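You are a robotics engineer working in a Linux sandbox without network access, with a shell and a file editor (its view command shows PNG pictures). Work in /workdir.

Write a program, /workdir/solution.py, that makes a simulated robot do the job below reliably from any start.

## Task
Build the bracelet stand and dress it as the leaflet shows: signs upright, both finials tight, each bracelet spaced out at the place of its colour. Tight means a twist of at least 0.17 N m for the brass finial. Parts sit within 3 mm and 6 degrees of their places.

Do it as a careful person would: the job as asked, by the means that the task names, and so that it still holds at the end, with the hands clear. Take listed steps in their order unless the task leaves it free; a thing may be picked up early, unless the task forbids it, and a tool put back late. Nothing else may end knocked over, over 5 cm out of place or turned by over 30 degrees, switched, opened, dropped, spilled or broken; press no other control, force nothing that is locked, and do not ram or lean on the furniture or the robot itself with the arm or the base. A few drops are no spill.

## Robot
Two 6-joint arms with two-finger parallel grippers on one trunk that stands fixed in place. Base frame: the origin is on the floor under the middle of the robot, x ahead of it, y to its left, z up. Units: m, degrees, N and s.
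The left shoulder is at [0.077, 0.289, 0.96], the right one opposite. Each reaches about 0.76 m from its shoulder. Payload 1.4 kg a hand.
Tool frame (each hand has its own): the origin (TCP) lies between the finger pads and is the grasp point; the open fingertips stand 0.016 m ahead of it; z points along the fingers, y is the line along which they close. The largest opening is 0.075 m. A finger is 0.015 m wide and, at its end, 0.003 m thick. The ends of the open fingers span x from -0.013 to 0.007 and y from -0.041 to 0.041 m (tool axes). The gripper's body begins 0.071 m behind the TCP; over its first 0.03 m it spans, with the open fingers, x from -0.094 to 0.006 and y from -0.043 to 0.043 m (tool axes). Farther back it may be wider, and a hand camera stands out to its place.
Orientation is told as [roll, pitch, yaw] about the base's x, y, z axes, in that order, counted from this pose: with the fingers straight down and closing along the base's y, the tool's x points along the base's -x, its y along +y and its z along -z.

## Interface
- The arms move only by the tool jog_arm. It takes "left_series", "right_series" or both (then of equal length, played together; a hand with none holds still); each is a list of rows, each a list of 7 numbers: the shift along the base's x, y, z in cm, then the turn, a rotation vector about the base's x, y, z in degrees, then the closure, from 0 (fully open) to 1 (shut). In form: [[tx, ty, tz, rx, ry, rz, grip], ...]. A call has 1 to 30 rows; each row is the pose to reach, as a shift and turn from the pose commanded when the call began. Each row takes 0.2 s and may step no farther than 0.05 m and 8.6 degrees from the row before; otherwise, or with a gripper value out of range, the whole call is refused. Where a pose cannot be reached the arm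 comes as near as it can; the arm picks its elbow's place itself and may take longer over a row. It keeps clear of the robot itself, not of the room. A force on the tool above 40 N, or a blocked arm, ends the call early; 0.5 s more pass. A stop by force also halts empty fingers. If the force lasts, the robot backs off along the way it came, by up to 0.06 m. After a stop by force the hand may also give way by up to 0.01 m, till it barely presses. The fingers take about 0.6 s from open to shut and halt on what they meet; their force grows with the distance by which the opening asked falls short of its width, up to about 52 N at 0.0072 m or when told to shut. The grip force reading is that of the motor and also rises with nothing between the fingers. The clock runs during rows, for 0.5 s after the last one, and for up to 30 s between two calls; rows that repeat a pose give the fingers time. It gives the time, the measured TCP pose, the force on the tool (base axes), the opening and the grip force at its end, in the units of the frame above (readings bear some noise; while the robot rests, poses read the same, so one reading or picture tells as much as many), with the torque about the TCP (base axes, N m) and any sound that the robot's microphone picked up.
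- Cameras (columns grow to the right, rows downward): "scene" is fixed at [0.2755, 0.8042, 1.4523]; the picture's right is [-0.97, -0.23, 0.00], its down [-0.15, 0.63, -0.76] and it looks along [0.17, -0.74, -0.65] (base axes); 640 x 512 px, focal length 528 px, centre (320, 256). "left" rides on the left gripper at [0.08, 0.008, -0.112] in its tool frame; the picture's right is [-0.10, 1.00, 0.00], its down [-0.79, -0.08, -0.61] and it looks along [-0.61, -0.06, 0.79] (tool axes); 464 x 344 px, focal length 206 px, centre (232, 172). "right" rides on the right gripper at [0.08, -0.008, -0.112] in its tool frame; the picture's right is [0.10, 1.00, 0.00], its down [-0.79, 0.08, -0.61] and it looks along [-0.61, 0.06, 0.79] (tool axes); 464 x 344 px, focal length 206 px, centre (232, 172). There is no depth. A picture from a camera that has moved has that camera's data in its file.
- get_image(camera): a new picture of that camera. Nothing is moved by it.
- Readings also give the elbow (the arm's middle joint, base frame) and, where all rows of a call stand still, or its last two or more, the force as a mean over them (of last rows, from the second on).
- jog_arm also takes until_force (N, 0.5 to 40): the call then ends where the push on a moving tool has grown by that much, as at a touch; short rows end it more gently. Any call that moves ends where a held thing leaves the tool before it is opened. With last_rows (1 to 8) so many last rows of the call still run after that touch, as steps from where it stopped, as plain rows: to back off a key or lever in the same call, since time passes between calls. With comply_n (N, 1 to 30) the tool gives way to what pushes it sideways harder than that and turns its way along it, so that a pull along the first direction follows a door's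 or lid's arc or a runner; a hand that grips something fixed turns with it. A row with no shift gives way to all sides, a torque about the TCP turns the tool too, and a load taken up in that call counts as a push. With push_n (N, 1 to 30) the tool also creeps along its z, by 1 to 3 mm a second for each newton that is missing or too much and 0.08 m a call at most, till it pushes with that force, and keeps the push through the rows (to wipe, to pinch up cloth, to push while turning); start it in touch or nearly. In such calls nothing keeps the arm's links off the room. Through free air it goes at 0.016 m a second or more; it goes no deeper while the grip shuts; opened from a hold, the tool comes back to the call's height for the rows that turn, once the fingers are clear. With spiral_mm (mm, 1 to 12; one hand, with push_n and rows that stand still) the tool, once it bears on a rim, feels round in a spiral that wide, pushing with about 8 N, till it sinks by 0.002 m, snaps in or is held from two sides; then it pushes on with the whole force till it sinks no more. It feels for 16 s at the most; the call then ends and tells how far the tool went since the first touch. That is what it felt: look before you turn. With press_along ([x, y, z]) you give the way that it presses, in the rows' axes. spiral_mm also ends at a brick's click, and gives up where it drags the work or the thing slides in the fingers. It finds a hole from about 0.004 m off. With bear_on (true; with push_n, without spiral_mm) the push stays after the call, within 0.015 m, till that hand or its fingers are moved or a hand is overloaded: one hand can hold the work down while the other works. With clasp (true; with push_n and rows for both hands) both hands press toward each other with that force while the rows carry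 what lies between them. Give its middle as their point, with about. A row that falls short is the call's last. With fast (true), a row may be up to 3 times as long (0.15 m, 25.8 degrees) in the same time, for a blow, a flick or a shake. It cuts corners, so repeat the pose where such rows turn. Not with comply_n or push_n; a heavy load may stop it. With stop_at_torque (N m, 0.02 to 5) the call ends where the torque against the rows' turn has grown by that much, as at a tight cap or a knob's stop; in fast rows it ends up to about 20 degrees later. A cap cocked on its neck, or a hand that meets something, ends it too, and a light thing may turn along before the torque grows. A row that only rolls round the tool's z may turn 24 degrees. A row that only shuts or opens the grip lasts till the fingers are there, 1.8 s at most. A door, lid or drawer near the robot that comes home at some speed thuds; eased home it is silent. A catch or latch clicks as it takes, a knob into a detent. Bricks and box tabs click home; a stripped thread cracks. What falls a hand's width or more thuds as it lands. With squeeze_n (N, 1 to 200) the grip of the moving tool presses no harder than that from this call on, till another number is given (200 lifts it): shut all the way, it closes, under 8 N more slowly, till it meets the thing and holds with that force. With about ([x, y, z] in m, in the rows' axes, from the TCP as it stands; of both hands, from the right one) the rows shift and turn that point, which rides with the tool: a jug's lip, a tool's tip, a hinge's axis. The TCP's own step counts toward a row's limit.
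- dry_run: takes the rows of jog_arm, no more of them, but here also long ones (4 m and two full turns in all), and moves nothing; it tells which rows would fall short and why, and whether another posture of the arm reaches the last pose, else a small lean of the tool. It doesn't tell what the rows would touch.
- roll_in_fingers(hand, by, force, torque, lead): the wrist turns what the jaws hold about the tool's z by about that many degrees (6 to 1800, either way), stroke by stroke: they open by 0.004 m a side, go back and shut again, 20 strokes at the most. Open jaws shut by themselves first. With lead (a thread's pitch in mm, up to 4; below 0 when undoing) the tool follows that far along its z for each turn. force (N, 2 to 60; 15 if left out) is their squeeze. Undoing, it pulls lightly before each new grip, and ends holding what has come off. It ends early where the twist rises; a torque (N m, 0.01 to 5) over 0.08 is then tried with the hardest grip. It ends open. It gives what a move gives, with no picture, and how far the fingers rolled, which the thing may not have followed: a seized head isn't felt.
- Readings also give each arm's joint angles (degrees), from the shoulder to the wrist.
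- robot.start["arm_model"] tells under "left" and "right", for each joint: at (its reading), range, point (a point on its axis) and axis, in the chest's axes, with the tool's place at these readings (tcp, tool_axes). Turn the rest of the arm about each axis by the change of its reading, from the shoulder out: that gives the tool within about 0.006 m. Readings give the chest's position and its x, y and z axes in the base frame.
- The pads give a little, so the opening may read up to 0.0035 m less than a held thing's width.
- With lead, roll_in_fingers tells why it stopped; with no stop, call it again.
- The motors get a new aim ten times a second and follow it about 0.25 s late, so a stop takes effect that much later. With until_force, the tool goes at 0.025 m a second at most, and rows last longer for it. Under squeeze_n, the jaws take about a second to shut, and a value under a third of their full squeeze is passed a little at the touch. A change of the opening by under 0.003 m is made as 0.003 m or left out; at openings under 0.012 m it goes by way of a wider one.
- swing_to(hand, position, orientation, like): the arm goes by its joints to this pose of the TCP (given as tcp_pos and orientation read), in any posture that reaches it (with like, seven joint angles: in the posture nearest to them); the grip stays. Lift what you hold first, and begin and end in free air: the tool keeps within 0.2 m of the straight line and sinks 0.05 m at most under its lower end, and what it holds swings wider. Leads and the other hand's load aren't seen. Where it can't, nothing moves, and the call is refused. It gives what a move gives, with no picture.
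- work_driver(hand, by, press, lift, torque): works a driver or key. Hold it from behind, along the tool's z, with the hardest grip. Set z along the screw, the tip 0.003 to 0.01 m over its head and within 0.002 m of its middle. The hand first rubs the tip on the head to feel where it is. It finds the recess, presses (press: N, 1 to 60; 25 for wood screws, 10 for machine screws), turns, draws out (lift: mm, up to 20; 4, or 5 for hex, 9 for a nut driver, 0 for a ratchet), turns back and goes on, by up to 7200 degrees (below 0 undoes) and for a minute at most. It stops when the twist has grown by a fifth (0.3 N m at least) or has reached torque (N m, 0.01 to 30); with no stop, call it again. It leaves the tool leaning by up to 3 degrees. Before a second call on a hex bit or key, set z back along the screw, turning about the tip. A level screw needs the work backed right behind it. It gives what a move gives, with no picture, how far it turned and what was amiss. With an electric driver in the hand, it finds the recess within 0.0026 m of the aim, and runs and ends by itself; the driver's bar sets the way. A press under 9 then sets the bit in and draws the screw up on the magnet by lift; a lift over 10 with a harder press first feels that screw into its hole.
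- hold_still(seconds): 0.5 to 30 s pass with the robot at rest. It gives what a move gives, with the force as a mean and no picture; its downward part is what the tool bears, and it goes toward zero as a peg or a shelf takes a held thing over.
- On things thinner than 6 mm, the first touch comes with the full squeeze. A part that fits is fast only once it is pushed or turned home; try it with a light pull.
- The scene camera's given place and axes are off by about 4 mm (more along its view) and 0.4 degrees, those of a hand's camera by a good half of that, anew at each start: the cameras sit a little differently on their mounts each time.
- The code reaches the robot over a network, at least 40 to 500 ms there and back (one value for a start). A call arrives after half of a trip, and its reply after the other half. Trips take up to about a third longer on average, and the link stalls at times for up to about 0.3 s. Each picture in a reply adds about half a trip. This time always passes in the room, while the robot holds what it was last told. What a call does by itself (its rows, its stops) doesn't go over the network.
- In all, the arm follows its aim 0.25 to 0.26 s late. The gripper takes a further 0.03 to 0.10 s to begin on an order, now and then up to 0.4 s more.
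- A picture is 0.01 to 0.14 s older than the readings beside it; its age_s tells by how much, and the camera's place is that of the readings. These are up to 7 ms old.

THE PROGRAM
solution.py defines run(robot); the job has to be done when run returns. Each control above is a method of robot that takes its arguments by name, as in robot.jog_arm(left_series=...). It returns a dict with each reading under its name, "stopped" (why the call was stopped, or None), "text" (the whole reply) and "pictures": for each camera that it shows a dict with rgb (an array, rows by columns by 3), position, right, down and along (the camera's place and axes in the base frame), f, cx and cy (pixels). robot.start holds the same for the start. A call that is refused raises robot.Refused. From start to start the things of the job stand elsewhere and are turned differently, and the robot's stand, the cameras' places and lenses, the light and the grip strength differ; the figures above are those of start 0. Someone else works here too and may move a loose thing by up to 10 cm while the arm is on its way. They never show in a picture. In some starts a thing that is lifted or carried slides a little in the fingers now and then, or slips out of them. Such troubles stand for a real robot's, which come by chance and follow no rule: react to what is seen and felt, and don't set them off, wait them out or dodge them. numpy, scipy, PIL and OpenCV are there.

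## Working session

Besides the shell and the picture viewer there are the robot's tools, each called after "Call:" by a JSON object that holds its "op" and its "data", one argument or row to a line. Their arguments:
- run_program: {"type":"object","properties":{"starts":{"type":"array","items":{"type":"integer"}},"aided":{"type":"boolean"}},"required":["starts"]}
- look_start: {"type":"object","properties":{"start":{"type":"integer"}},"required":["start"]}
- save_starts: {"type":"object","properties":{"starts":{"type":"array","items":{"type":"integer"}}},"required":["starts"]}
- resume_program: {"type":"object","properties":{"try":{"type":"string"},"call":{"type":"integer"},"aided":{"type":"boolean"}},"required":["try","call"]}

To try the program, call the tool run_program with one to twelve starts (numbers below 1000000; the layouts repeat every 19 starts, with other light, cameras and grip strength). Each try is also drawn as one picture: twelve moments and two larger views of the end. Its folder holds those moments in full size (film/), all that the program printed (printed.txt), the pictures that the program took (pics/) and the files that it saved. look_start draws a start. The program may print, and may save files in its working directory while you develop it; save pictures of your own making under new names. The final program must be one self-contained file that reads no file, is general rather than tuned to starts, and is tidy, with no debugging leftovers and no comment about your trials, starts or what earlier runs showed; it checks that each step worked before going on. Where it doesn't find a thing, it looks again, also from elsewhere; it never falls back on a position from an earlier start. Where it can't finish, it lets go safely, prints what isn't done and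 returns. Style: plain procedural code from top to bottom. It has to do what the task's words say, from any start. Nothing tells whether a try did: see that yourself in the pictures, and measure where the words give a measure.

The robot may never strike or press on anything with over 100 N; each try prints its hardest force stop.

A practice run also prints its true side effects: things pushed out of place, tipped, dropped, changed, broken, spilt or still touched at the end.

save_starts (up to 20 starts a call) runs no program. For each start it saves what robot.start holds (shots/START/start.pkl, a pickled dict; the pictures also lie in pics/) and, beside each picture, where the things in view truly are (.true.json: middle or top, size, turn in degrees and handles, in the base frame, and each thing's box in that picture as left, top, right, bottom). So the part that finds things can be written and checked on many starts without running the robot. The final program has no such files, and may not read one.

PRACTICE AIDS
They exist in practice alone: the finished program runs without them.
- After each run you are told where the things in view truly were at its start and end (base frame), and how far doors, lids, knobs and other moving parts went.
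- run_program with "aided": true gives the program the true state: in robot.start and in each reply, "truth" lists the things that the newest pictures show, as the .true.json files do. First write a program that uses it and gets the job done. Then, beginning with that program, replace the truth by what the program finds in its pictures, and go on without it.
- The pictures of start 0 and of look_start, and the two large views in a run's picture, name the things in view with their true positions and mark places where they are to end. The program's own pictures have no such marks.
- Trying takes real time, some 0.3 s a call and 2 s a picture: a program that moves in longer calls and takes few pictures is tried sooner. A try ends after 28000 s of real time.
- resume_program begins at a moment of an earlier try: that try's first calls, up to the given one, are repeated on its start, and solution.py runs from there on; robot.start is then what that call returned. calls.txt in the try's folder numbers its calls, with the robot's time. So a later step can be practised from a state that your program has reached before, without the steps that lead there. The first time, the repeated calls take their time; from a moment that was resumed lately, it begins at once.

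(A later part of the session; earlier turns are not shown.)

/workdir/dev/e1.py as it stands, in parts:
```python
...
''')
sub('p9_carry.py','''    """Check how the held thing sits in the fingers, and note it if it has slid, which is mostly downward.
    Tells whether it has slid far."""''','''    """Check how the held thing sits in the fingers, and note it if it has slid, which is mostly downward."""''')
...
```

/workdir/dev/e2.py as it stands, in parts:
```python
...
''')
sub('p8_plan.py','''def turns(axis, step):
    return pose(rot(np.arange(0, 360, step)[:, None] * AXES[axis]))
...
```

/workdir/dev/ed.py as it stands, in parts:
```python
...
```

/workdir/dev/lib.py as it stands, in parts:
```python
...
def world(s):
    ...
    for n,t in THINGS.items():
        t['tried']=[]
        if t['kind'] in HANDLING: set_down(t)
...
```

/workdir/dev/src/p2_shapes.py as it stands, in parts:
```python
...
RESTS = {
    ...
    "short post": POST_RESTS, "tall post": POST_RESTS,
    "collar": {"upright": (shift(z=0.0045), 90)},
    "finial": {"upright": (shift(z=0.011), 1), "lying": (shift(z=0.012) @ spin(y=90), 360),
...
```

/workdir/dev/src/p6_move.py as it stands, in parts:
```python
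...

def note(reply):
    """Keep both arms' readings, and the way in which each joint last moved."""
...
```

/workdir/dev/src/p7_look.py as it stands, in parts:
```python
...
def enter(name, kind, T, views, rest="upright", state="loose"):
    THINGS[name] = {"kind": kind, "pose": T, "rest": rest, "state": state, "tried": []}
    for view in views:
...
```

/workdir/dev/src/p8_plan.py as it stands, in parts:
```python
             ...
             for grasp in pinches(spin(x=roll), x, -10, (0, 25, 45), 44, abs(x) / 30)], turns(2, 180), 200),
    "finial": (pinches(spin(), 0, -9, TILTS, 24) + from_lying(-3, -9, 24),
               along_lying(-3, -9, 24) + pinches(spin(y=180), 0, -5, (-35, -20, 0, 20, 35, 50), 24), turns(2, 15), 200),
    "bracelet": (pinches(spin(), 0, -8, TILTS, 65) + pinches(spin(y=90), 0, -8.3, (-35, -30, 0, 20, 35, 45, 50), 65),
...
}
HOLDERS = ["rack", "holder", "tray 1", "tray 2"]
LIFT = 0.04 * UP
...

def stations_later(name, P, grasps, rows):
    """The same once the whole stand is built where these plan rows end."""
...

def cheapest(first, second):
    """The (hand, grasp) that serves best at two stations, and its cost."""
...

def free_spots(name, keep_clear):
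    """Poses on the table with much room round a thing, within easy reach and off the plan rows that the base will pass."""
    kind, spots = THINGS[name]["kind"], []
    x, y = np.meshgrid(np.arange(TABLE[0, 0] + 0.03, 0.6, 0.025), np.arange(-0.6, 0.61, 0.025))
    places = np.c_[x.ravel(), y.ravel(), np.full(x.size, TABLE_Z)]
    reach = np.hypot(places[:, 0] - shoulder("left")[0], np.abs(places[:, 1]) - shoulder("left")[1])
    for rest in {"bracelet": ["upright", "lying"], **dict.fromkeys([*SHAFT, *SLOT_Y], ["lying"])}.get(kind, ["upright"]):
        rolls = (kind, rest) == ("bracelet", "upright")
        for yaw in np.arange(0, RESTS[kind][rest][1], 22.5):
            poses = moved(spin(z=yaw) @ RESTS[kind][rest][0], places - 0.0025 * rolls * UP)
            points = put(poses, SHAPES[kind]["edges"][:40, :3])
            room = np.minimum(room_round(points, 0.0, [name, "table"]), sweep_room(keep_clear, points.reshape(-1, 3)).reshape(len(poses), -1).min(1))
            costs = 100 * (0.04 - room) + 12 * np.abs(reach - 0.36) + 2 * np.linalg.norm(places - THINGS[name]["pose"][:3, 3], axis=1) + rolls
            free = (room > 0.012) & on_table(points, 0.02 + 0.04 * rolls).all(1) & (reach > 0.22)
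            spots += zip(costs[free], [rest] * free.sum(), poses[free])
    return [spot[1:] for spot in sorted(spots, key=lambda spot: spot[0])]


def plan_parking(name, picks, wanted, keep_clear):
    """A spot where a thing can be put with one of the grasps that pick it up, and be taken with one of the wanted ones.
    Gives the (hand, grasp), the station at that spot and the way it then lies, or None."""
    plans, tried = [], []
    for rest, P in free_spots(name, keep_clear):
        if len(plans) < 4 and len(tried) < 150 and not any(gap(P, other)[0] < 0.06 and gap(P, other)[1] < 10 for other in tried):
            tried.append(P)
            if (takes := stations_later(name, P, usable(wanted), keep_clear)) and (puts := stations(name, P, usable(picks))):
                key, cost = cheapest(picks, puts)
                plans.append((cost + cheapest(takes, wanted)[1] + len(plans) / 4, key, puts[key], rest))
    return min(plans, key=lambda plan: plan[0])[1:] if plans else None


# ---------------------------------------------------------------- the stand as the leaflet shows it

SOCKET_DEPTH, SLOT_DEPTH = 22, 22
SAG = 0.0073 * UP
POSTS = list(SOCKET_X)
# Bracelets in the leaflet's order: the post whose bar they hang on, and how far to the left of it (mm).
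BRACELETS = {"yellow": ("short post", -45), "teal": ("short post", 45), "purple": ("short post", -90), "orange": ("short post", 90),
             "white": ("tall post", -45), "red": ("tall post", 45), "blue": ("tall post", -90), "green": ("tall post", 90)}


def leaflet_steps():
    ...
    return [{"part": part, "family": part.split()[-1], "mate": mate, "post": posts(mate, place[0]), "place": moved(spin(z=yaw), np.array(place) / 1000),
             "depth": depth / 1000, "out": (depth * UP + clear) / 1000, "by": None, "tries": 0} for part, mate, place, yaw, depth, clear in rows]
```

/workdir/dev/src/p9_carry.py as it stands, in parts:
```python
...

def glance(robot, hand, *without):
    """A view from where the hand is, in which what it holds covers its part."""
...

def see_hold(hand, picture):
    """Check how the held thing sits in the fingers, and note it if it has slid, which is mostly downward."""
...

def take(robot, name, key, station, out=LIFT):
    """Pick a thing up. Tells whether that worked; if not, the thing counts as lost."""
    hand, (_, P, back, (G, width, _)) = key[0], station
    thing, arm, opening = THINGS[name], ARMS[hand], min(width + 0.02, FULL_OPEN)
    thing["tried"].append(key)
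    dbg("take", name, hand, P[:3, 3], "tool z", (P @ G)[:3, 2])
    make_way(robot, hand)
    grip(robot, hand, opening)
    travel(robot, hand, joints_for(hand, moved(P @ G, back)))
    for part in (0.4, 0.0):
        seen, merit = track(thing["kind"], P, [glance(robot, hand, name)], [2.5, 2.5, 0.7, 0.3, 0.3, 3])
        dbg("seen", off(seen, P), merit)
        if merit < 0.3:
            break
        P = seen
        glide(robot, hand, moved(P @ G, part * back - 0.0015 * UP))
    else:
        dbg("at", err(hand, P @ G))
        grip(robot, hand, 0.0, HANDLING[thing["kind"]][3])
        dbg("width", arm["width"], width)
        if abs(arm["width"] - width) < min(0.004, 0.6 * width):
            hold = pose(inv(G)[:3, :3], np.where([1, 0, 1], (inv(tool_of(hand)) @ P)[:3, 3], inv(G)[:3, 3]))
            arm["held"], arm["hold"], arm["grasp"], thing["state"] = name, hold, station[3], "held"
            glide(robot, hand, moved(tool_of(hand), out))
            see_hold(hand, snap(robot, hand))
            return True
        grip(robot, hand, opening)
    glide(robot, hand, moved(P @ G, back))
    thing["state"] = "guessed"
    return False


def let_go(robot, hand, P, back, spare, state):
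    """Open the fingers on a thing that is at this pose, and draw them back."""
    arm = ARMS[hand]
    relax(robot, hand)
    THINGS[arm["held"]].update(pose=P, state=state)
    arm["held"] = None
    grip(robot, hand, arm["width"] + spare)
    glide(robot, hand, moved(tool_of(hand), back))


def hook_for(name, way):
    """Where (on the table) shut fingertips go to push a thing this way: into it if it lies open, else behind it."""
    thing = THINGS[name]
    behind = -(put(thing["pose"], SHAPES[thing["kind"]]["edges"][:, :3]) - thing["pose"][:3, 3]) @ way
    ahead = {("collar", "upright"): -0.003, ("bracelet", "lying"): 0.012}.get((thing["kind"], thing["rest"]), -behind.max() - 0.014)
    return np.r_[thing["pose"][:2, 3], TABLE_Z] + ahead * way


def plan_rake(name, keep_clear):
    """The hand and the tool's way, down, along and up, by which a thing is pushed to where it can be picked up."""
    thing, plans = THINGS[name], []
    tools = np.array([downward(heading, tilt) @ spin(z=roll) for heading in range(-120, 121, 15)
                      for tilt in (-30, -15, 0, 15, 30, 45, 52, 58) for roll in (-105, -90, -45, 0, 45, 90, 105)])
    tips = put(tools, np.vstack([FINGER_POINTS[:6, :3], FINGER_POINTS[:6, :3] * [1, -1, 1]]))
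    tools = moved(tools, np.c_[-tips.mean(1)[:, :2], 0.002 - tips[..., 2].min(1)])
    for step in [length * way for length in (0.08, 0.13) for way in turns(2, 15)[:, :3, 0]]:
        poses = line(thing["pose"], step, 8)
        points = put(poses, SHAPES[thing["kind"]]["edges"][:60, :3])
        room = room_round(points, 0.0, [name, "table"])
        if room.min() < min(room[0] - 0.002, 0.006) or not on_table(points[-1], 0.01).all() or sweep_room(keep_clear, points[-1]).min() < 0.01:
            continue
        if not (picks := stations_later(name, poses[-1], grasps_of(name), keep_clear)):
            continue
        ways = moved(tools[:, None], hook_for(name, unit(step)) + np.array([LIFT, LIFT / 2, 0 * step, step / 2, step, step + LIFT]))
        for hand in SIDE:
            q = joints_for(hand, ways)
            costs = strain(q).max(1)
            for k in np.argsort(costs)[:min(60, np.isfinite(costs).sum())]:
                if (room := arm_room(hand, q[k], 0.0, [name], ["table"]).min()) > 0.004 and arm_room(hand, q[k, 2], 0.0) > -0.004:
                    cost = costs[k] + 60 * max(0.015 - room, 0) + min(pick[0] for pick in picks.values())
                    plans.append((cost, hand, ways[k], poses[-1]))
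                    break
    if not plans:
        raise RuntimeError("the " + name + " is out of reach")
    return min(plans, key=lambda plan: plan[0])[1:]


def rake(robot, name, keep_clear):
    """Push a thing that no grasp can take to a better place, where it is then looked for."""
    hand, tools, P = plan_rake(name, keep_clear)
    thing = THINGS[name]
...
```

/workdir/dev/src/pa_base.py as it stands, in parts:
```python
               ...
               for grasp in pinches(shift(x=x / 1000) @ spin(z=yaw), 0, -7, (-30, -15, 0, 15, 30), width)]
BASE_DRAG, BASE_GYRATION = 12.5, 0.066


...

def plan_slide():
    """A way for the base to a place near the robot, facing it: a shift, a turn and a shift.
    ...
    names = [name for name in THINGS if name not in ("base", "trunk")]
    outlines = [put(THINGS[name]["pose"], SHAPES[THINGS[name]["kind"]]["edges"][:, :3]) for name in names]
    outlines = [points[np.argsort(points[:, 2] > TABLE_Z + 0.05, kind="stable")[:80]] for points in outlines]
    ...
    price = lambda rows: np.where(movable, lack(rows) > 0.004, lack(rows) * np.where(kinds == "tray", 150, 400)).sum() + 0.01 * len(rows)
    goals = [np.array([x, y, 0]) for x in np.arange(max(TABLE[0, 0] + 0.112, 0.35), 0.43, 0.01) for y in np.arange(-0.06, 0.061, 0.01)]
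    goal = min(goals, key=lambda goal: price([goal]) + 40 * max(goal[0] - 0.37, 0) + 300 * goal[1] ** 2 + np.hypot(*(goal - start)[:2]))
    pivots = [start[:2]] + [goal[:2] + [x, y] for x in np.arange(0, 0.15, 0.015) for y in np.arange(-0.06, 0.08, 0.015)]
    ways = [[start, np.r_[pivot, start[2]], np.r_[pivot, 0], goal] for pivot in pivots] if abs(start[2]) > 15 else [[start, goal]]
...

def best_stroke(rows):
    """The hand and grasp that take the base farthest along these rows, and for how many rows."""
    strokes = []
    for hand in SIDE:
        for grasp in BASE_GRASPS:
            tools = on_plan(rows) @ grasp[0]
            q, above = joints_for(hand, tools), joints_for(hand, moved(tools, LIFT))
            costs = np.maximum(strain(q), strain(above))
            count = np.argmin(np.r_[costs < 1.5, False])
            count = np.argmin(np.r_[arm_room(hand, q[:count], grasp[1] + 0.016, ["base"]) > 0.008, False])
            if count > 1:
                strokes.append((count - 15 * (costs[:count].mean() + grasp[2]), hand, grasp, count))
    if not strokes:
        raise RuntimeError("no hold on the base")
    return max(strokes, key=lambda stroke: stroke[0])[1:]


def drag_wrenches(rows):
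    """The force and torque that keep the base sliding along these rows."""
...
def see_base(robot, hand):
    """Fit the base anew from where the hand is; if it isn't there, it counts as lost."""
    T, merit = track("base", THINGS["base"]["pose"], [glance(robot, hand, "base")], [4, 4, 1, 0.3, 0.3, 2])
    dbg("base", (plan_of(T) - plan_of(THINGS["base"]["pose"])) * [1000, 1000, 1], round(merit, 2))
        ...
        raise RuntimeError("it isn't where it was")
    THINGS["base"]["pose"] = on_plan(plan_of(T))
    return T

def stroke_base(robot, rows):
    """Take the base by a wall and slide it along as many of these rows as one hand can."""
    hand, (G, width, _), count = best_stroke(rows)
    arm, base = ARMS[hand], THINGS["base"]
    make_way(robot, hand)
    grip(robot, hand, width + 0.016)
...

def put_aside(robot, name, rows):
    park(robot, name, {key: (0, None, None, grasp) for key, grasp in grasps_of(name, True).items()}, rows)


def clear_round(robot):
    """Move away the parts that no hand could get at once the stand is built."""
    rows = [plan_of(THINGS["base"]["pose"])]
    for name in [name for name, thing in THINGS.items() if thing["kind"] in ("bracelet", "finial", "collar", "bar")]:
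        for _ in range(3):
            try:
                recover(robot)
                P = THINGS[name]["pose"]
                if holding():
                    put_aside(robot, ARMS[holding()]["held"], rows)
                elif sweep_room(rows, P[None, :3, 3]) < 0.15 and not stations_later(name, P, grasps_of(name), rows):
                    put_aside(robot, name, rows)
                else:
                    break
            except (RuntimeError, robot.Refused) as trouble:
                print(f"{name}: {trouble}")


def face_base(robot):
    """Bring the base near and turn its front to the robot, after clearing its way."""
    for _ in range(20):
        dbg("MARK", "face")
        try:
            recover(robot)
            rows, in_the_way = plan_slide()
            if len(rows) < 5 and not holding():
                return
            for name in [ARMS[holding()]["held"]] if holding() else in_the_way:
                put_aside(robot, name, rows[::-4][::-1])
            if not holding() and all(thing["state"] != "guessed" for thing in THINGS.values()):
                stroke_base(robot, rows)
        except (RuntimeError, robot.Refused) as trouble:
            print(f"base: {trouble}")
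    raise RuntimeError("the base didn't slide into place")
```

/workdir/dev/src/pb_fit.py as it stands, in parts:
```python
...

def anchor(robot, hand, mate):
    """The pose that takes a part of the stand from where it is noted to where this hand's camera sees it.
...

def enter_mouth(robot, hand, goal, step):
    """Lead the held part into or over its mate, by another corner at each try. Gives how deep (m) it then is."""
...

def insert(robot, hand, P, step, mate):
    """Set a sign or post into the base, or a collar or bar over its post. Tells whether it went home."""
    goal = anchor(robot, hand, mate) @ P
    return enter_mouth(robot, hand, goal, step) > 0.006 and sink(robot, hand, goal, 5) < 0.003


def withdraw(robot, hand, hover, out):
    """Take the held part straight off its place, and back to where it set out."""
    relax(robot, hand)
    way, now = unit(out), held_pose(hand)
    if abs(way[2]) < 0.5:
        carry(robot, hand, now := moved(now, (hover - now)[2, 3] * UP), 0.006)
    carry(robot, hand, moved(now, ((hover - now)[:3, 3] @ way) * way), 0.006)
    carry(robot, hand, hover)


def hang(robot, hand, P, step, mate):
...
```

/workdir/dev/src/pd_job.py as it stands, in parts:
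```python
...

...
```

```bash
cd /workdir/dev; cat >> ed.py <<'E'
def between(f,a,b,new):
    f='/workdir/dev/src/'+f; s=open(f).read(); assert s.count(a)==1,(f,a,s.count(a)); i=s.index(a); j=s.index(b,i) if b else len(s); open(f,'w').write(s[:i]+new+s[j:])
E
cat > e3.py <<'E'
from ed import sub,between
sub('p8_plan.py','from_lying(-3, -9, 24)','from_lying(2, -9, 24)')
sub('p8_plan.py','along_lying(-3, -9, 24)','along_lying(1, -9, 24)')
sub('p2_shapes.py','''"collar": {"upright": (shift(z=0.0045), 90)},''','''"collar": {"upright": (shift(z=0.0045), 90), "on edge": (shift(z=0.02) @ spin(y=90), 180)},''')
between('p8_plan.py','def stations_later','def cheapest','''def supports(name):
    """The holders, and whatever a thing lies on or against."""
    others = [other for other in THINGS if other != name]
    touches = lambda other: thing_room(THINGS[name]["kind"], THINGS[name]["pose"], ["table", *set(THINGS) - {other}]) < 0.003
    return HOLDERS + list(filter(touches, others))


def picks_of(name, grasps):
    """The stations at which a thing can be picked up where it is."""
    return stations(name, THINGS[name]["pose"], grasps, close=supports(name))


def stations_later(name, P, grasps, rows):
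    """The stations at a pose once the whole stand is built where these plan rows end."""
    base = THINGS["base"]
    THINGS["base"] = {**base, "kind": "stand", "pose": on_plan(rows[-1])}
    found = stations(name, P, grasps)
    THINGS["base"] = base
    return found


''')
between('p8_plan.py','def free_spots','# ---------------------------------------------------------------- the stand as','''def free_spots(name, keep_clear):
    """Poses on the table with much room round a thing, within easy reach and off the plan rows that the base will pass.
    Gives the way it lies and the pose, roughly the best first."""
    kind, spots = THINGS[name]["kind"], []
    x, y = np.meshgrid(np.arange(TABLE[0, 0] + 0.03, 0.62, 0.025), np.arange(-0.6, 0.61, 0.025))
    places = np.c_[x.ravel(), y.ravel(), np.full(x.size, TABLE_Z)]
    reach = np.hypot(places[:, 0] - shoulder("left")[0], np.abs(places[:, 1]) - shoulder("left")[1])
    for rest, unsteady in PARKED.get(kind, {"upright": 0}).items():
        resting, period = RESTS[kind][rest]
        resting = moved(resting, middle_of(kind, resting) * [-1, -1, 0] - 0.0025 * ((kind, rest) == ("bracelet", "upright")) * UP)
        for yaw in np.arange(0, max(period, 90), 15):
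            poses = moved(spin(z=yaw) @ resting, places)
            points = put(poses, SHAPES[kind]["edges"][:40, :3])
            room = np.minimum(room_round(points, 0.0, [name, "table"]), sweep_room(keep_clear, points.reshape(-1, 3)).reshape(len(poses), -1).min(1))
            costs = 100 * (0.04 - room) + 10 * np.abs(reach - 0.37) + 2 * np.linalg.norm(places - THINGS[name]["pose"][:3, 3], axis=1)
            free = (room > 0.012) & on_table(points, 0.02 + 0.04 * unsteady).all(1) & (reach > 0.22)
            spots += zip((costs + unsteady + 0.5 * np.log(RANDOM.random(len(costs))))[free], [rest] * free.sum(), poses[free])
    return [spot[1:] for spot in sorted(spots, key=lambda spot: spot[0])]


def askew(kind, P, limit):
    """Poses from which a thing drops into about this one: just above the table, and tipped by up to that many degrees."""
    axes = [axis for axis in P[:3, :3].T if abs(axis[2]) < 0.5]
    poses = [turned(P, part * limit * axis, middle_of(kind, P)) for part in (0.5, -0.5, 1, -1) for axis in axes]
    poses = [moved(T, (TABLE_Z + RANDOM.uniform(0.004, 0.014) - put(T, SHAPES[kind]["edges"][:, :3])[:, 2].min()) * UP) for T in poses]
    return [T for T in poses if middle_of(kind, T)[2] < middle_of(kind, P)[2] + 0.04]


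def plan_parking(name, picks, wanted, keep_clear):
    """A spot where a thing can be put with one of the grasps that pick it up, and be taken with one of the wanted ones.
    If need be it is let go askew, or only brought to lie in another way. Gives the (hand, grasp), the station
    at that spot and the way it then lies, which is None if it has to drop into it."""
    thing, spots = THINGS[name], free_spots(name, keep_clear)
    for limit, final, count in ((0, True, 200), (34, True, 100), (34, False, 60), (90, False, 60)):
        plans = []
        for k, (rest, P) in enumerate([spot for spot in spots if final or thing["state"] == "held" or spot[0] != thing["rest"]][:count]):
            takes = stations_later(name, P, usable(wanted), keep_clear) if final else {}
            for T in [] if final and not takes else askew(thing["kind"], P, limit) if limit else [P]:
                if puts := stations(name, T, usable(picks)):
                    key, cost = cheapest(picks, puts)
                    cost += k / 40 + gap(T, P)[1] / 20 + (cheapest(takes, wanted)[1] if final else 0)
                    plans.append((cost, key, puts[key], None if limit else rest))
                    break
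            if len(plans) == 5:
                break
        if plans:
            return min(plans, key=lambda plan: plan[0])[1:]
    raise RuntimeError("no spot to put the " + name)


''')
sub('p8_plan.py','''HOLDERS = [''','''# The ways in which a kind is put down on the table, if not just upright, and how unsteady each is.
PARKED = {"bracelet": {"lying": 0, "upright": 1}, "finial": {"upright": 0, "lying": 1},
          **dict.fromkeys(SHAFT, {"lying": 0, "standing": 0.5}), **dict.fromkeys(SLOT_Y, {"lying": 0})}
HOLDERS = [''')

between('p9_carry.py','def take(','def hook_for','''def take(robot, name, key, station, out=LIFT):
    """Pick a thing up. Tells whether that worked; if not, the thing counts as lost."""
    hand, (_, P, back, (G, width, _)) = key[0], station
    thing, arm, opening = THINGS[name], ARMS[hand], min(width + 0.02, FULL_OPEN)
    thing["tried"].append(key)
    dbg("take", name, key, P[:3, 3], "tool z", (P @ G)[:3, 2])
    make_way(robot, hand)
    grip(robot, hand, opening)
    travel(robot, hand, joints_for(hand, moved(P @ G, back)))
    for part in (0.4, 0.0):
        seen, merit = track(thing["kind"], P, [glance(robot, hand, name)], [2.5, 2.5, 0.7, 0.3, 0.3, 3])
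        dbg("seen", off(seen, P), merit)
        if merit < 0.3:
            break
        P = seen
        glide(robot, hand, moved(P @ G, part * back - 0.0015 * UP))
    else:
        if thing["rest"] != "upright" and (high := (tool_of(hand) - P @ G)[2, 3]) > 0:
            glide(robot, hand, moved(P @ G, -(0.003 + high) * UP), 0.004)
        dbg("at", err(hand, P @ G))
        grip(robot, hand, 0.0, HANDLING[thing["kind"]][3])
        dbg("width", arm["width"], width)
        if abs(arm["width"] - width) < min(0.004, 0.6 * width):
            hold = pose(inv(G)[:3, :3], np.where([1, 0, 1], (inv(tool_of(hand)) @ P)[:3, 3], inv(G)[:3, 3]))
            arm["held"], arm["hold"], arm["grasp"], thing["state"] = name, hold, station[3], "held"
            glide(robot, hand, moved(tool_of(hand), out))
            see_hold(hand, snap(robot, hand))
            return True
        grip(robot, hand, opening)
    thing["state"] = "guessed"
    thing["missed"].append(middle_of(thing["kind"], P))
    glide(robot, hand, moved(P @ G, back))
    return False


def relocate(name, P, state):
    """Note the new pose of a thing, and of the parts that ride on it."""
    for rider in riders(name):
        THINGS[rider]["pose"] = P @ inv(THINGS[name]["pose"]) @ THINGS[rider]["pose"]
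    THINGS[name].update(pose=P, state=state)


def let_go(robot, hand, P, back, spare, state):
    """Open the fingers on a thing that is at this pose, and draw them back."""
    arm = ARMS[hand]
    relax(robot, hand)
    relocate(arm["held"], P, state)
    arm["held"] = None
    grip(robot, hand, arm["width"] + spare)
    glide(robot, hand, moved(tool_of(hand), back))


''')
between('p9_carry.py','def hook_for',None,'''def hook_for(name, way):
    """Where shut fingertips go to push a thing this way: into it if it lies open, else behind it."""
    thing = THINGS[name]
    points, middle = put(thing["pose"], SHAPES[thing["kind"]]["edges"][:, :3]), middle_of(thing["kind"], thing["pose"])
    ahead = {("collar", "upright"): -0.003, ("bracelet", "lying"): 0.012}.get((thing["kind"], thing["rest"]), ((points - middle) @ way).min() - 0.014)
    place = middle + ahead * way
    return np.r_[place[:2], floor_at(place[None])]


def plan_rake(name, keep_clear):
    """The hand and the tool's way, down, along and up, by which a thing is pushed to where it can be picked up."""
    thing, close, plans = THINGS[name], ["table", *supports(name)[len(HOLDERS):]], []
    tools = np.array([downward(heading, tilt) @ spin(z=roll) for heading in range(-120, 121, 15)
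                      for tilt in (-30, -15, 0, 15, 30, 45, 52, 58) for roll in (-105, -90, -45, 0, 45, 90, 105)])
    tips = put(tools, np.vstack([FINGER_POINTS[:6, :3], FINGER_POINTS[:6, :3] * [1, -1, 1]]))
    tools = moved(tools, np.c_[-tips.mean(1)[:, :2], 0.002 - tips[..., 2].min(1)])
    for step in [length * way for length in (0.05, 0.08, 0.13) for way in turns(2, 15)[:, :3, 0]]:
        poses, hook = line(thing["pose"], step, 8), hook_for(name, unit(step))
        points = put(poses, SHAPES[thing["kind"]]["edges"][:60, :3])
        room = room_round(points, 0.0, [name, "table"])
        if room.min() < min(room[0] - 0.002, 0.006) or not on_table(points[-1], 0.015).all() or hook[2] > points[0, :, 2].max() - 0.003:
            continue
        picks = stations_later(name, poses[-1], grasps_of(name), keep_clear) if sweep_room(keep_clear, points[-1]).min() > 0.01 else {}
        if not picks and thing["rest"] != "leaning" and hook[2] == TABLE_Z:
            continue
        ways = moved(tools[:, None], hook + np.array([LIFT, LIFT / 2, 0 * step, step / 2, step, step + LIFT]))
        for hand in SIDE:
            q = joints_for(hand, ways)
            costs = strain(q).max(1)
            for k in np.argsort(costs)[:min(60, np.isfinite(costs).sum())]:
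                if (room := arm_room(hand, q[k], 0.0, [name], close).min()) > 0.004 and arm_room(hand, q[k, 2], 0.0) > -0.004:
                    cost = costs[k] + 60 * max(0.015 - room, 0) + min([pick[0] for pick in picks.values()], default=5) + RANDOM.random()
                    plans.append((cost, hand, ways[k], poses[-1]))
                    break
    if not plans:
        raise RuntimeError("the " + name + " is out of reach")
    return min(plans, key=lambda plan: plan[0])[1:]


def rake(robot, name, keep_clear):
    """Push a thing that no grasp can take to a better place, where it is then looked for."""
    hand, tools, P = plan_rake(name, keep_clear)
    thing = THINGS[name]
    dbg("rake", name, hand, thing["pose"][:2, 3], P[:2, 3], tools[0][:3, 2])
    make_way(robot, hand)
    grip(robot, hand, 0.0)
    travel(robot, hand, joints_for(hand, tools[0]))
    seen, merit = track(thing["kind"], thing["pose"], [glance(robot, hand, name)], [2.5, 2.5, 0.7, 0.3, 0.3, 3])
    dbg("seen", off(seen, thing["pose"]), merit)
    thing["state"] = "guessed"
    if merit > 0.3:
        for T, lower in zip(tools[[1, 2, 4, 5]], (0, 0.002, 0.001, 0)):
            glide(robot, hand, moved(T, (seen - thing["pose"])[:3, 3] * [1, 1, 0] - lower * UP), 0.006)
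            dbg("raking", err(hand, T))
        thing["pose"] = P


def park(robot, name, wanted, keep_clear):
    """Put a thing elsewhere on the table, so that one of the wanted grasps can take it."""
    holder = holding()
    picks = {(holder, 0): (0, None, None, ARMS[holder]["grasp"])} if holder else picks_of(name, grasps_of(name))
    if not picks:
        return rake(robot, name, keep_clear)
    (hand, g), (_, P, back, _), rest = plan_parking(name, picks, wanted, keep_clear)
    dbg("park", name, hand, g, rest, P[:2, 3])
    if holder or take(robot, name, (hand, g), picks[hand, g]):
        travel(robot, hand, joints_for(hand, moved(P, LIFT) @ inv(ARMS[hand]["hold"])))
        see_hold(hand, snap(robot, hand))
        carry(robot, hand, moved(P, -0.003 * UP), 0.006)
        dbg("down", off(held_pose(hand), P))
        THINGS[name]["rest"] = rest
        let_go(robot, hand, moved(P, (held_pose(hand) - P)[:3, 3] * [1, 1, 0]), back, 0.02, "loose" if rest else "guessed")


# ---------------------------------------------------------------- finding lost things

def straight_below(name, views):
    """The likeliest pose of a thing that has stayed where it was, or has dropped straight into a slot or onto a post or bar."""
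    kind, start = THINGS[name]["kind"], THINGS[name]["pose"]
    poses = line(start, min(TABLE_Z - start[2, 3], 0) * UP, 60)
    near = best_views(views, start)
    T, merit = settle_on(kind, poses[np.argmax(sum(likeness(kind, poses, near)))], near, [3] * 6)
    return merit, "caught", T


def inspect(robot, name, rest, T, views):
    """Look at a possible find from near by. Gives its merit, the way it lies and its pose."""
    thing, kind = THINGS[name], THINGS[name]["kind"]
    centre, distance = middle_of(kind, T), 0.19 + 0.5 * SHAPES[kind]["radius"]
    views += circle(robot, nearer_hand(centre), centre, distance, 3)
    near = best_views(views, pose(p=centre))
    fits = search(kind, near, RESTS[kind], centre, 0.02)
    if kind != "base":
        starts = [T] + [fit[2] for fit in sorted(fits, key=lambda fit: -fit[0])[:2]]
        fits += [(merit - 0.07, "leaning", T) for T, merit in [fit_freely(kind, T, near) for T in starts]]
    if rest == "caught":
        fits.append(straight_below(name, near) - np.zeros(0, object) if False else straight_below(name, near))
    dbg("   fits", *[f"{fit[1]} {fit[0]:.2f}" for fit in sorted(fits, key=lambda fit: -fit[0])[:4]])
    merit, rest, T = max(fits, key=lambda fit: fit[0] - 0.03 * (fit[1] == "caught"), default=(0, rest, T))
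    if kind == "bracelet":
        hues = hues_of(T, near)
        merit -= max(hues.values()) - hues[name.split()[0]]
    if kind in SLOT_Y and rest in ("lying", "leaning"):
        T = print_up(T, near)
    return merit - 0.08 * sum(np.linalg.norm(place - middle_of(kind, T)) < 0.012 for place in thing["missed"]), rest, T


def overlook(robot):
    """Views of the whole table from high up."""
    views = []
    for hand in SIDE:
        make_way(robot, hand)
        for place in SURVEY:
            if load_room(hand, posture(hand, *place)) > 0.02:
                travel(robot, hand, posture(hand, *place))
                views.append(glance(robot, hand))
    return views


def find_again(robot, name):
    """Look for a thing that isn't where it was: round that place first, then all over the table."""
    thing, kind = THINGS[name], THINGS[name]["kind"]
    centre = np.r_[middle_of(kind, thing["pose"])[:2], TABLE_Z + 0.02]
    views, finds = circle(robot, nearer_hand(centre), centre, 0.32, 3), []
    for stage in ("near", "everywhere", "odd spots"):
        if stage == "near":
            found = search(kind, views, RESTS[kind], centre, 0.13) + ([straight_below(name, views)] if views and kind != "base" else [])
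        elif stage == "everywhere":
            views += overlook(robot)
            found = find(kind, views, RESTS[kind]) + search(kind, views, RESTS[kind], THINGS["base"]["pose"][:3, 3], 0.14)
        else:
            found = [(0.3, "leaning", moved(spin(), spot)) for spot in odd_spots(views)[:4]]
        fresh = lambda T: all(np.linalg.norm(middle_of(kind, T) - middle_of(kind, find[2])) > 0.025 for find in finds)
        budget = len(finds) + 3
        for merit, rest, T in sorted(found, key=lambda entry: -entry[0]):
            if merit > 0.2 and fresh(T) and len(finds) < budget and max([find[0] for find in finds], default=0) < SURELY:
                finds.append(inspect(robot, name, rest, T, views))
                dbg("candidate", name, merit, rest, middle_of(kind, T), "->", *finds[-1][:2], middle_of(kind, finds[-1][2]))
        if max([find[0] for find in finds], default=0) >= SURELY:
            break
    merit, rest, T = max(finds, key=lambda find: find[0], default=(0, None, None))
    if merit < 0.33:
        raise LookupError("the " + name + " is nowhere to be seen")
    thing["rest"] = rest
    relocate(name, T, "loose")
    dbg("FOUND", name)


def has_lost(hand):
    return ARMS[hand]["width"] < 0.0012


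def recover(robot, searching=True):
    """Note a thing that has left the fingers, let go of what is gripped but not carried, and look for all that is lost."""
    for hand, arm in ARMS.items():
        if arm["held"] == "base":
            let_go(robot, hand, on_plan(plan_of(held_pose(hand))), LIFT, 0.014, "guessed")
        elif arm["held"] and has_lost(hand):
            dbg("LOST", arm["held"], held_pose(hand)[:3, 3])
            THINGS[arm["held"]].update(pose=held_pose(hand), state="guessed")
            arm["held"] = None
        elif not arm["held"] and arm["grip"] == 1 and arm["width"] > 0.005:
            grip(robot, hand, arm["width"] + 0.016)
    for name in [name for name, thing in THINGS.items() if thing["state"] == "guessed" and searching]:
        find_again(robot, name)
''')
sub('p9_carry.py','fits.append(straight_below(name, near) - np.zeros(0, object) if False else straight_below(name, near))','fits.append(straight_below(name, near))')
sub('p9_carry.py','def straight_below(name','''# The merit of a find at which the search for a thing ends.
SURELY = 0.48


def straight_below(name''')
sub('p7_look.py','"state": state, "tried": []}','"state": state, "tried": [], "missed": []}')
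E
python e3.py; sed -i "s/t\['tried'\]=\[\]/t['tried']=[]; t['missed']=[]/" lib.py
```

```text
(no output)
```

```bash
cd /workdir/dev; cat > e4.py <<'E'
from ed import sub,between
sub('p9_carry.py','''        fits += [(merit - 0.07, "leaning", T) for T, merit in''','''        fits += [(merit, "leaning", T) for T, merit in''')
sub('p9_carry.py','''key=lambda fit: fit[0] - 0.03 * (fit[1] == "caught"), default''','''key=lambda fit: fit[0] + 0.06 * (fit[1] in RESTS[kind]), default''')

# ---- base
sub('pa_base.py','''BASE_DRAG, BASE_GYRATION = 12.5, 0.066
''','''BASE_DRAG, BASE_GYRATION = 5.5, 0.15
# The stretches of x in which the base is stood: near for building on it, far for signs that are held with much tilt.
NEAR, FAR = (0.36, 0.41), (0.465, 0.5)
''')
between('pa_base.py','def plan_slide','    outlines = [put','''def places_in(stretch):
    """Plan rows at which the base stands in a stretch, facing the robot and well on the table."""
    return [np.array([max(x, TABLE[0, 0] + 0.112), y, 0]) for x in np.linspace(*stretch, 6) for y in np.linspace(-0.06, 0.06, 13)]


def stands_in(stretch):
    misses = np.abs(np.array(places_in(stretch)) - plan_of(THINGS["base"]["pose"]))
    return (misses < [0.02, 0.015, 5]).all(1).any()


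def plan_slide(stretch):
    """A way for the base into a stretch: a shift, a turn and a shift. Gives its rows and the parts that lie in that way."""
    start = plan_of(THINGS["base"]["pose"])
    names = [name for name in THINGS if name not in built() + ["trunk"]]
''')
between('pa_base.py','    goals = [np.array','    pivots =','''    goal = min(places_in(stretch), key=lambda goal: price([goal]) + 40 * max(goal[0] - stretch[0] - 0.01, 0) + 300 * goal[1] ** 2 + np.hypot(*(goal - start)[:2]))
''')
between('pa_base.py','def best_stroke','def drag_wrenches','''def best_stroke(rows):
    """The (hand, grasp) that takes the base farthest along these rows, and for how many rows."""
    strokes = []
    for hand in SIDE:
        for g, (G, width, price) in enumerate(BASE_GRASPS):
            tools = on_plan(rows) @ G
            q, above = joints_for(hand, tools), joints_for(hand, moved(tools, LIFT))
            costs = np.maximum(strain(q), strain(above))
            count = np.argmin(np.r_[costs < 1.5, False])
            count = np.argmin(np.r_[arm_room(hand, q[:count], width + 0.016, built()) > 0.008, False])
            if count > 1 and arm_room(hand, q[0], width + 0.016, ["base"]) > 0.003:
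                strokes.append((count - 15 * (costs[:count].mean() + price) - 3 * THINGS["base"]["tried"].count((hand, g)), (hand, g), count))
    if not strokes:
        raise RuntimeError("no hold on the base")
    return max(strokes)[1:]


''')
sub('pa_base.py','''    THINGS["base"]["pose"] = on_plan(plan_of(T))
''','''    relocate("base", on_plan(plan_of(T)), "loose")
''')
sub('pa_base.py','''[glance(robot, hand, "base")], [4''','''[glance(robot, hand, "base")], [4''')
sub('pa_base.py','''    hand, (G, width, _), count = best_stroke(rows)
    arm, base = ARMS[hand], THINGS["base"]
''','''    (hand, g), count = best_stroke(rows)
    (G, width, _), arm, base = BASE_GRASPS[g], ARMS[hand], THINGS["base"]
    base["tried"].append((hand, g))
''')
between('pa_base.py','def clear_round',None,'''def clear_round(robot):
    """Move away the parts that no hand could get at once the bars are on."""
    rows = [plan_of(THINGS["base"]["pose"])]
    for name in [name for name, thing in THINGS.items() if thing["kind"] in ("bracelet", "finial", "bar") and name not in built()]:
        for _ in range(4):
            try:
                recover(robot)
                P = THINGS[name]["pose"]
                if holding():
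                    put_aside(robot, ARMS[holding()]["held"], rows)
                elif sweep_room(rows, P[None, :3, 3]) < 0.15 and not stations_later(name, P, grasps_of(name), rows):
                    put_aside(robot, name, rows)
                else:
                    break
            except mishaps(robot) as trouble:
                print(f"{name}: {trouble}")


def place_base(robot, stretch):
    """Slide the base into a stretch and turn its front to the robot, after clearing its way."""
    for _ in range(14):
        try:
            recover(robot)
            if stands_in(stretch) and not holding():
                return
            dbg("MARK", "face")
            rows, in_the_way = plan_slide(stretch)
            for name in [ARMS[holding()]["held"]] if holding() else in_the_way:
                if is_all_known():
                    put_aside(robot, name, rows[::-4][::-1])
            if is_all_known() and not holding():
                stroke_base(robot, rows)
        except mishaps(robot) as trouble:
            print(f"base: {trouble}")
    raise LookupError("the base didn't slide into place")
''')
sub('p9_carry.py','''def has_lost(hand):''','''def is_all_known():
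    return all(thing["state"] != "guessed" for thing in THINGS.values())


def has_lost(hand):''')
sub('p6_move.py','''def note(reply):''','''def mishaps(robot):
    """The errors after which a step is tried again; a LookupError ends the job."""
    return RuntimeError, ValueError, robot.Refused


def note(reply):''')

# ---- fitting
between('pb_fit.py','def anchor','def enter_mouth','''def anchor(robot, hand, mate, picture=None):
    """The pose that takes a part of the stand from where it is noted to where this hand's camera sees it.
    The base stands in for a part that is hidden; if neither is there, the base counts as lost."""
    picture, thing, base = picture or snap(robot, hand), THINGS[mate], THINGS["base"]["pose"]
    if ARMS[hand]["held"]:
        see_hold(hand, picture)
    view = view_with_load(hand, picture, mate, "base")
    seen, share, count, _ = refine("base", base, [view], [3, 3, 2, 0.5, 0.5, 1], 5)
    offset, merit = seen @ inv(base) if share > 0.6 else np.eye(4), 0.0
    dbg("base", off(offset @ thing["pose"], thing["pose"]), share, count)
    if mate != "base":
        seen, merit = track(thing["kind"], offset @ thing["pose"], [view], [2, 2, 1, 1, 1, 1.5])
        dbg("mate", off(seen @ shift(z=SHAFT.get(mate, 0) / 1000), thing["pose"] @ shift(z=SHAFT.get(mate, 0) / 1000)), merit)
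        offset = seen @ inv(thing["pose"]) if merit > 0.4 else offset
    if count > 25 and share < 0.3 and merit < 0.25:
        THINGS["base"]["state"] = "guessed"
        raise RuntimeError("the base isn't where it was")
    return offset


''')
between('p9_carry.py','def glance','def see_hold','''def view_with_load(hand, picture, *without):
    """The view of a picture just taken, in which what the hand holds covers its part."""
    held = ARMS[hand]["held"]
    load = [(THINGS[held]["kind"], held_pose(hand))] if held and held not in without else []
    return view_of(picture, eye_of(picture), covers(*without) + load)


def glance(robot, hand, *without):
    return view_with_load(hand, snap(robot, hand), *without)


''')
between('pb_fit.py','def insert','def hang','''def insert(robot, hand, P, step, mate):
    """Set a sign or post into the base, or a collar or bar over its post. Tells whether it went home.
    One that has slid in the fingers unseen seems to stay high, so later tries allow for that."""
    goal = anchor(robot, hand, mate) @ P
    return enter_mouth(robot, hand, goal, step) > 0.006 and sink(robot, hand, goal, 5) < (0.016 if step["attempt"] > 1 else 0.003)


def withdraw(robot, hand, step):
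    """Take the held part straight off its place, if it is there."""
    base, now = THINGS["base"]["pose"], held_pose(hand)
    place, out = (base @ step["place"])[:3, 3], base[:3, :3] @ step["out"]
    left = (place + out - now[:3, 3]) @ unit(out)
    if left > 0.002 and np.linalg.norm(np.cross(place - now[:3, 3], unit(out))) < 0.03:
        relax(robot, hand)
        if step["family"] == "bracelet":
            carry(robot, hand, now := moved(now, (place[2] - now[2, 3]) * UP), 0.006)
        carry(robot, hand, moved(now, left * unit(out)), 0.006)


''')

# ---- screwing
sub('pc_screw.py','''< 0.004 or rose > stayed:''','''< 0.004 or rose > max(stayed + 0.08, 0.4):''')
sub('pc_screw.py','''    finial["turns"] = 0.0
    height''','''    height''')
sub('pc_screw.py','''            raise RuntimeError("it isn't between the fingers")
''','''            finial["state"] = "guessed"
            grip(robot, hand, 0.04)
            glide(robot, hand, moved(tool_of(hand), LIFT))
            raise RuntimeError("it isn't between the fingers")
''')
sub('pc_screw.py','finial["turns"]','step["turns"]',7)
sub('pc_screw.py','''            if not is_fast(robot, hand, mate):
                finial.update(state="held", misfit=step["post"])
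                arm["held"], arm["grasp"], step["by"] = step["by"], TURNING_GRASP, None
                glide(robot, hand, moved(tool_of(hand), LIFT / 2))
            step["turns"] = 6.0
''','''            step["turns"] = 6.0
            if not is_fast(robot, hand, mate):
                finial.update(state="held", misfit=step["post"])
                arm["held"], arm["grasp"] = step["by"], TURNING_GRASP
                glide(robot, hand, moved(tool_of(hand), LIFT / 2))
''')
sub('p8_plan.py','''"by": None, "tries": 0}''','''"by": None, "tries": 0, "turns": 0.0}''')

# ---- job
between('pd_job.py','def fetch',None,'''def best_pick(step):
    """The part that is fetched for a step, the (hand, grasp) that serves both to pick it up and to fit it, if there is one,
    and its stations where it lies and on the stand."""
    options = []
    for name in [name for name in THINGS if suits(name, step)]:
        wanted = stations_on_stand(name, step, grasps_of(name, True))
        picks = picks_of(name, usable(wanted))
        key, cost = cheapest(picks, wanted)
        options.append((min(cost, 100) + 100 * (not wanted), name, key, picks, wanted))
    return min(options, key=lambda option: option[0])[1:]


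def stretch_for(step, todo):
    """Where the base has to stand for a step."""
    base = THINGS["base"]
    if step["family"] != "sign" or stands_in(FAR):
        return FAR if step["family"] == "sign" else NEAR
    now = base["pose"]
    relocate("base", now if stands_in(NEAR) else on_plan(places_in(NEAR)[6]), "loose")
    fine = all(best_pick(other)[1] for other in todo if other["family"] == "sign")
    relocate("base", now, "loose")
    return NEAR if fine else FAR


def fetch(robot, step):
    """Pick up a part for this step with a grasp that also serves at its place, or make such a grasp possible."""
    name, key, picks, wanted = best_pick(step)
    if not wanted:
        raise RuntimeError("no hand can put it in its place")
    if key:
        take(robot, name, key, picks[key])
    else:
        park(robot, name, wanted, [plan_of(THINGS["base"]["pose"])])


def try_fit(robot, hand, P, step):
    """One try at fitting the held part. Tells whether it worked."""
    fit = {"bracelet": thread, "finial": set_on_stud}.get(step["family"], insert)
    try:
        return fit(robot, hand, P, step, mate_of(step))
    except mishaps(robot) as trouble:
        if has_lost(hand) or not is_all_known():
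            raise
        print(f"{step['part']}: {trouble}")
        return fit is set_on_stud and is_fast(robot, hand, mate_of(step))


def deliver(robot, hand, step):
    """Take the held part to its place and fit it, or put it down if it is held amiss."""
    arm, name, base = ARMS[hand], ARMS[hand]["held"], THINGS["base"]["pose"]
    for step["attempt"] in range(7):
        withdraw(robot, hand, step)
        if step["attempt"] == 6 or not suits(name, step) or not (found := stations_on_stand(name, step, {(hand, 0): arm["grasp"]})):
            break
        _, P, back, _ = found[hand, 0]
        travel(robot, hand, joints_for(hand, moved(P, base[:3, :3] @ step["out"]) @ inv(arm["hold"])))
        dbg("MARK", "hover " + step["part"], hand, P, back)
        if try_fit(robot, hand, P, step):
            step.update(by=name, turns=0.0)
            return let_go(robot, hand, moved(P, -SAG * (step["family"] == "bracelet")), back, spare_for(step), "placed")
    if suits(name, step) or not step["attempt"]:
        park(robot, name, stations_on_stand(name, step, grasps_of(name, True)) or any_fitting(name), [plan_of(base)])


def rehang(robot, step):
    """Take a bracelet that hangs beside its place, and hang it anew."""
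    name, place = step["by"], THINGS["base"]["pose"] @ step["place"]
    if not (found := stations(name, THINGS[name]["pose"], grasps_of(name, True), SAG, 0.01, built())):
        raise RuntimeError("no hand can shift it")
    key = min(found, key=lambda key: found[key][0])
    if take(robot, name, key, found[key], SAG):
        P = min(place @ HANDLING["bracelet"][2], key=lambda P: gap(P, held_pose(key[0]))[1])
        hang(robot, key[0], P, step, mate_of(step))
        let_go(robot, key[0], moved(P, -SAG), found[key][2], 0.01, "placed")


def miss_of(step, T):
    """How far (m) a part at this pose is from its place, in that place's axes; a bracelet's x runs along its bar."""
    return (inv(THINGS["base"]["pose"] @ step["place"]) @ T)[:3, 3] + SAG * (step["family"] == "bracelet")


def is_seated(step, T):
    """Whether a part at this pose is in its place; for a bracelet, anywhere on its half of the bar will do."""
    slack = {"bracelet": [0.085, 0.01, 0.007], "finial": [0.009, 0.009, 0.008], "bar": [0.009, 0.009, 0.003]}
    return (np.abs(miss_of(step, T)) < slack.get(step["family"], [0.004, 0.004, 0.003])).all()


def review(steps):
    """Open the steps whose part is no longer placed, and count a part as placed that has dropped into its place."""
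    for step in steps:
        if step["by"] and THINGS[step["by"]]["state"] != "placed":
            step["by"] = None
        for name, thing in THINGS.items():
            if not step["by"] and suits(name, step) and thing["state"] == "loose" and is_seated(step, thing["pose"]):
                step["by"], thing["state"] = name, "placed"


def see_part(robot, step):
    """The pose of a placed part, seen from where the nearer hand is or else from other sides; None if it isn't there."""
    name, views = step["by"], []
    thing, hand = THINGS[name], min(SIDE, key=lambda hand: gap(tool_of(hand), THINGS[name]["pose"])[0])
    centre, spread = middle_of(thing["kind"], thing["pose"]), [4, 1.5, 0.5, 1, 1, 2] if step["family"] == "bracelet" else [2] * 6
    for again in range(3):
        near = not again and np.linalg.norm(tool_of(hand)[:3, 3] - centre) < 0.13 and not step.get("done")
        hand = hand if near else nearer_hand(centre)
        if view := glance(robot, hand) if near else look_at(robot, hand, centre, 0.19, views, [name]):
            views.append(view)
            offset = anchor(robot, hand, mate_of(step), view["picture"])
            axes = offset @ pose((THINGS["base"]["pose"] @ step["place"])[:3, :3], centre)
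            seen, merit = track(thing["kind"], offset @ thing["pose"], [view_with_load(hand, view["picture"], name)], spread, axes)
            dbg("CHECK", name, 1000 * miss_of(step, inv(offset) @ seen), turn_of(inv(offset @ thing["pose"]) @ seen), merit)
            if merit > 0.36 and is_seated(step, inv(offset) @ seen):
                return inv(offset) @ seen
    return None


def is_in_place(robot, step):
    """Look whether a part is where it belongs. A bracelet that hangs beside its place is shifted, and then looked at again."""
    name, seen = step["by"], see_part(robot, step)
    dbg("TRUE", step)
    if seen is None:
        THINGS[name]["state"] = "guessed"
        find_again(robot, name)
        review([step])
        return bool(step["by"]) and step["family"] != "bracelet"
    if step["family"] == "bracelet" and abs(miss_of(step, seen)[0]) > (0.002 if step.get("done") else 0.0016):
        THINGS[name]["pose"], step["done"] = seen, False
        rehang(robot, step)
        return False
    return True


def next_step(todo):
    """The first step that is open; of those that the leaflet shows together, one that is begun goes first."""
    held = holding() and ARMS[holding()]["held"]
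    begun = lambda step: step["by"] or held and suits(held, step)
    return next((step for step in todo if step["family"] == todo[0]["family"] != "bracelet" and begun(step)), todo[0])


def make_ready(robot, step, todo):
    """Stand the base where a step needs it as long as it can be gripped, and clear the room round it before the first bar."""
    kinds = [THINGS[name]["kind"] for name in built()]
    if not set(kinds) & set(POSTS):
        place_base(robot, stretch_for(step, todo))
    if step["family"] == "bar" and "bar" not in kinds:
        clear_round(robot)


def advance(robot, step, todo):
    """Do the next thing that a step needs. Tells whether the step is then done."""
    if not step["by"] and not holding():
        make_ready(robot, step, todo)
    if not step["by"] and not holding() and is_all_known():
        fetch(robot, step)
    if not step["by"] and holding():
        deliver(robot, holding(), step)
    if step["by"] and step["family"] == "finial":
        tighten(robot, step, mate_of(step))
    return bool(step["by"]) and is_in_place(robot, step)


def assemble(robot, todo):
    """Work through the steps, with further tries after any mishap; those that are done leave the list."""
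    while todo and max(step["tries"] for step in todo) < 16:
        step = next_step(todo)
        dbg("MARK", "step " + step["part"], todo)
        try:
            step["tries"] += 1
            recover(robot)
            review(todo)
            step = next_step(todo)
            if advance(robot, step, todo):
                step.update(done=True, tries=0)
                todo[:] = [other for other in todo if other is not step]
        except mishaps(robot) as trouble:
            print(f"{step['part']}: {trouble}")


def stand_clear(robot, todo):
    """Put down what is still held, and take both arms away from the stand."""
    for _ in range(4):
        try:
            recover(robot, False)
            if hand := holding():
                for step in todo[:1]:
                    withdraw(robot, hand, step)
                put_aside(robot, ARMS[hand]["held"], [plan_of(THINGS["base"]["pose"])])
            for hand in SIDE:
                make_way(robot, hand)
            return
        except mishaps(robot) as trouble:
            print(trouble)
    if hand := holding():
        grip(robot, hand, FULL_OPEN)


def run(robot):
    steps = leaflet_steps()
    todo = list(steps)
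    for arm in ARMS.values():
        arm.update(grip=0.0, held=None)
    note(robot.start)
    try:
        for hand in SIDE:
            swing(robot, hand, posture(hand, *SURVEY[0]))
        look_round(robot)
        assemble(robot, todo)
        if not todo:
            todo += sorted((step for step in steps if step["family"] == "bracelet"), key=lambda step: step["place"][1, 3] > 0)
            assemble(robot, todo)
    except (LookupError, *mishaps(robot)) as trouble:
        print(trouble)
    stand_clear(robot, todo)
    print("Not done: " + ", ".join(step["part"] for step in todo) if todo else "The stand is built and dressed.")
''')
sub('pa_base.py','''def put_aside(robot, name, rows):
    park(robot, name, {key: (0, None, None, grasp) for key, grasp in grasps_of(name, True).items()}, rows)
''','''def any_fitting(name):
    """All the grasps by which a thing is fitted, as stations."""
    return {key: (0, None, None, grasp) for key, grasp in grasps_of(name, True).items()}


def put_aside(robot, name, rows):
    park(robot, name, any_fitting(name), rows)
''')
E
python e4.py; sed -n 1,60p src/pc_screw.py | grep -n "turns" ; ./build.sh full.py
```

```text
36:    """Poses of a finial that stands so high above its place, at these turns."""
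41:    """The longest run of turns, clockwise from above, through which the hand can follow a finial."""
50:def turn_on_stud(robot, hand, goal, turns, yaw, force=0.0):
51:    """Turn the hand about the stud to that yaw, bearing down with that force on a finial that has had so many turns."""
52:    now, height = yaw_of(inv(goal) @ held_pose(hand)), max(THREAD_LENGTH - THREAD_PITCH * turns, 0) + 0.0005
2523 solution.pyTraceback (most recent call last):
  File "/workdir/dev/e4.py", line 169, in <module>
    sub('pc_screw.py','finial["turns"]','step["turns"]',7)
    ~~~^^^^^^^^^^^^^^^^^^^^^^^^^^^^^^^^^^^^^^^^^^^^^^^^^^^
  File "/workdir/dev/ed.py", line 3, in sub
    s=open(f).read(); assert s.count(a)==n,(f,a,s.count(a)); open(f,'w').write(s.replace(a,b))
                             ^^^^^^^^^^^^^
AssertionError: ('/workdir/dev/src/pc_screw.py', 'finial["turns"]', 8)
```

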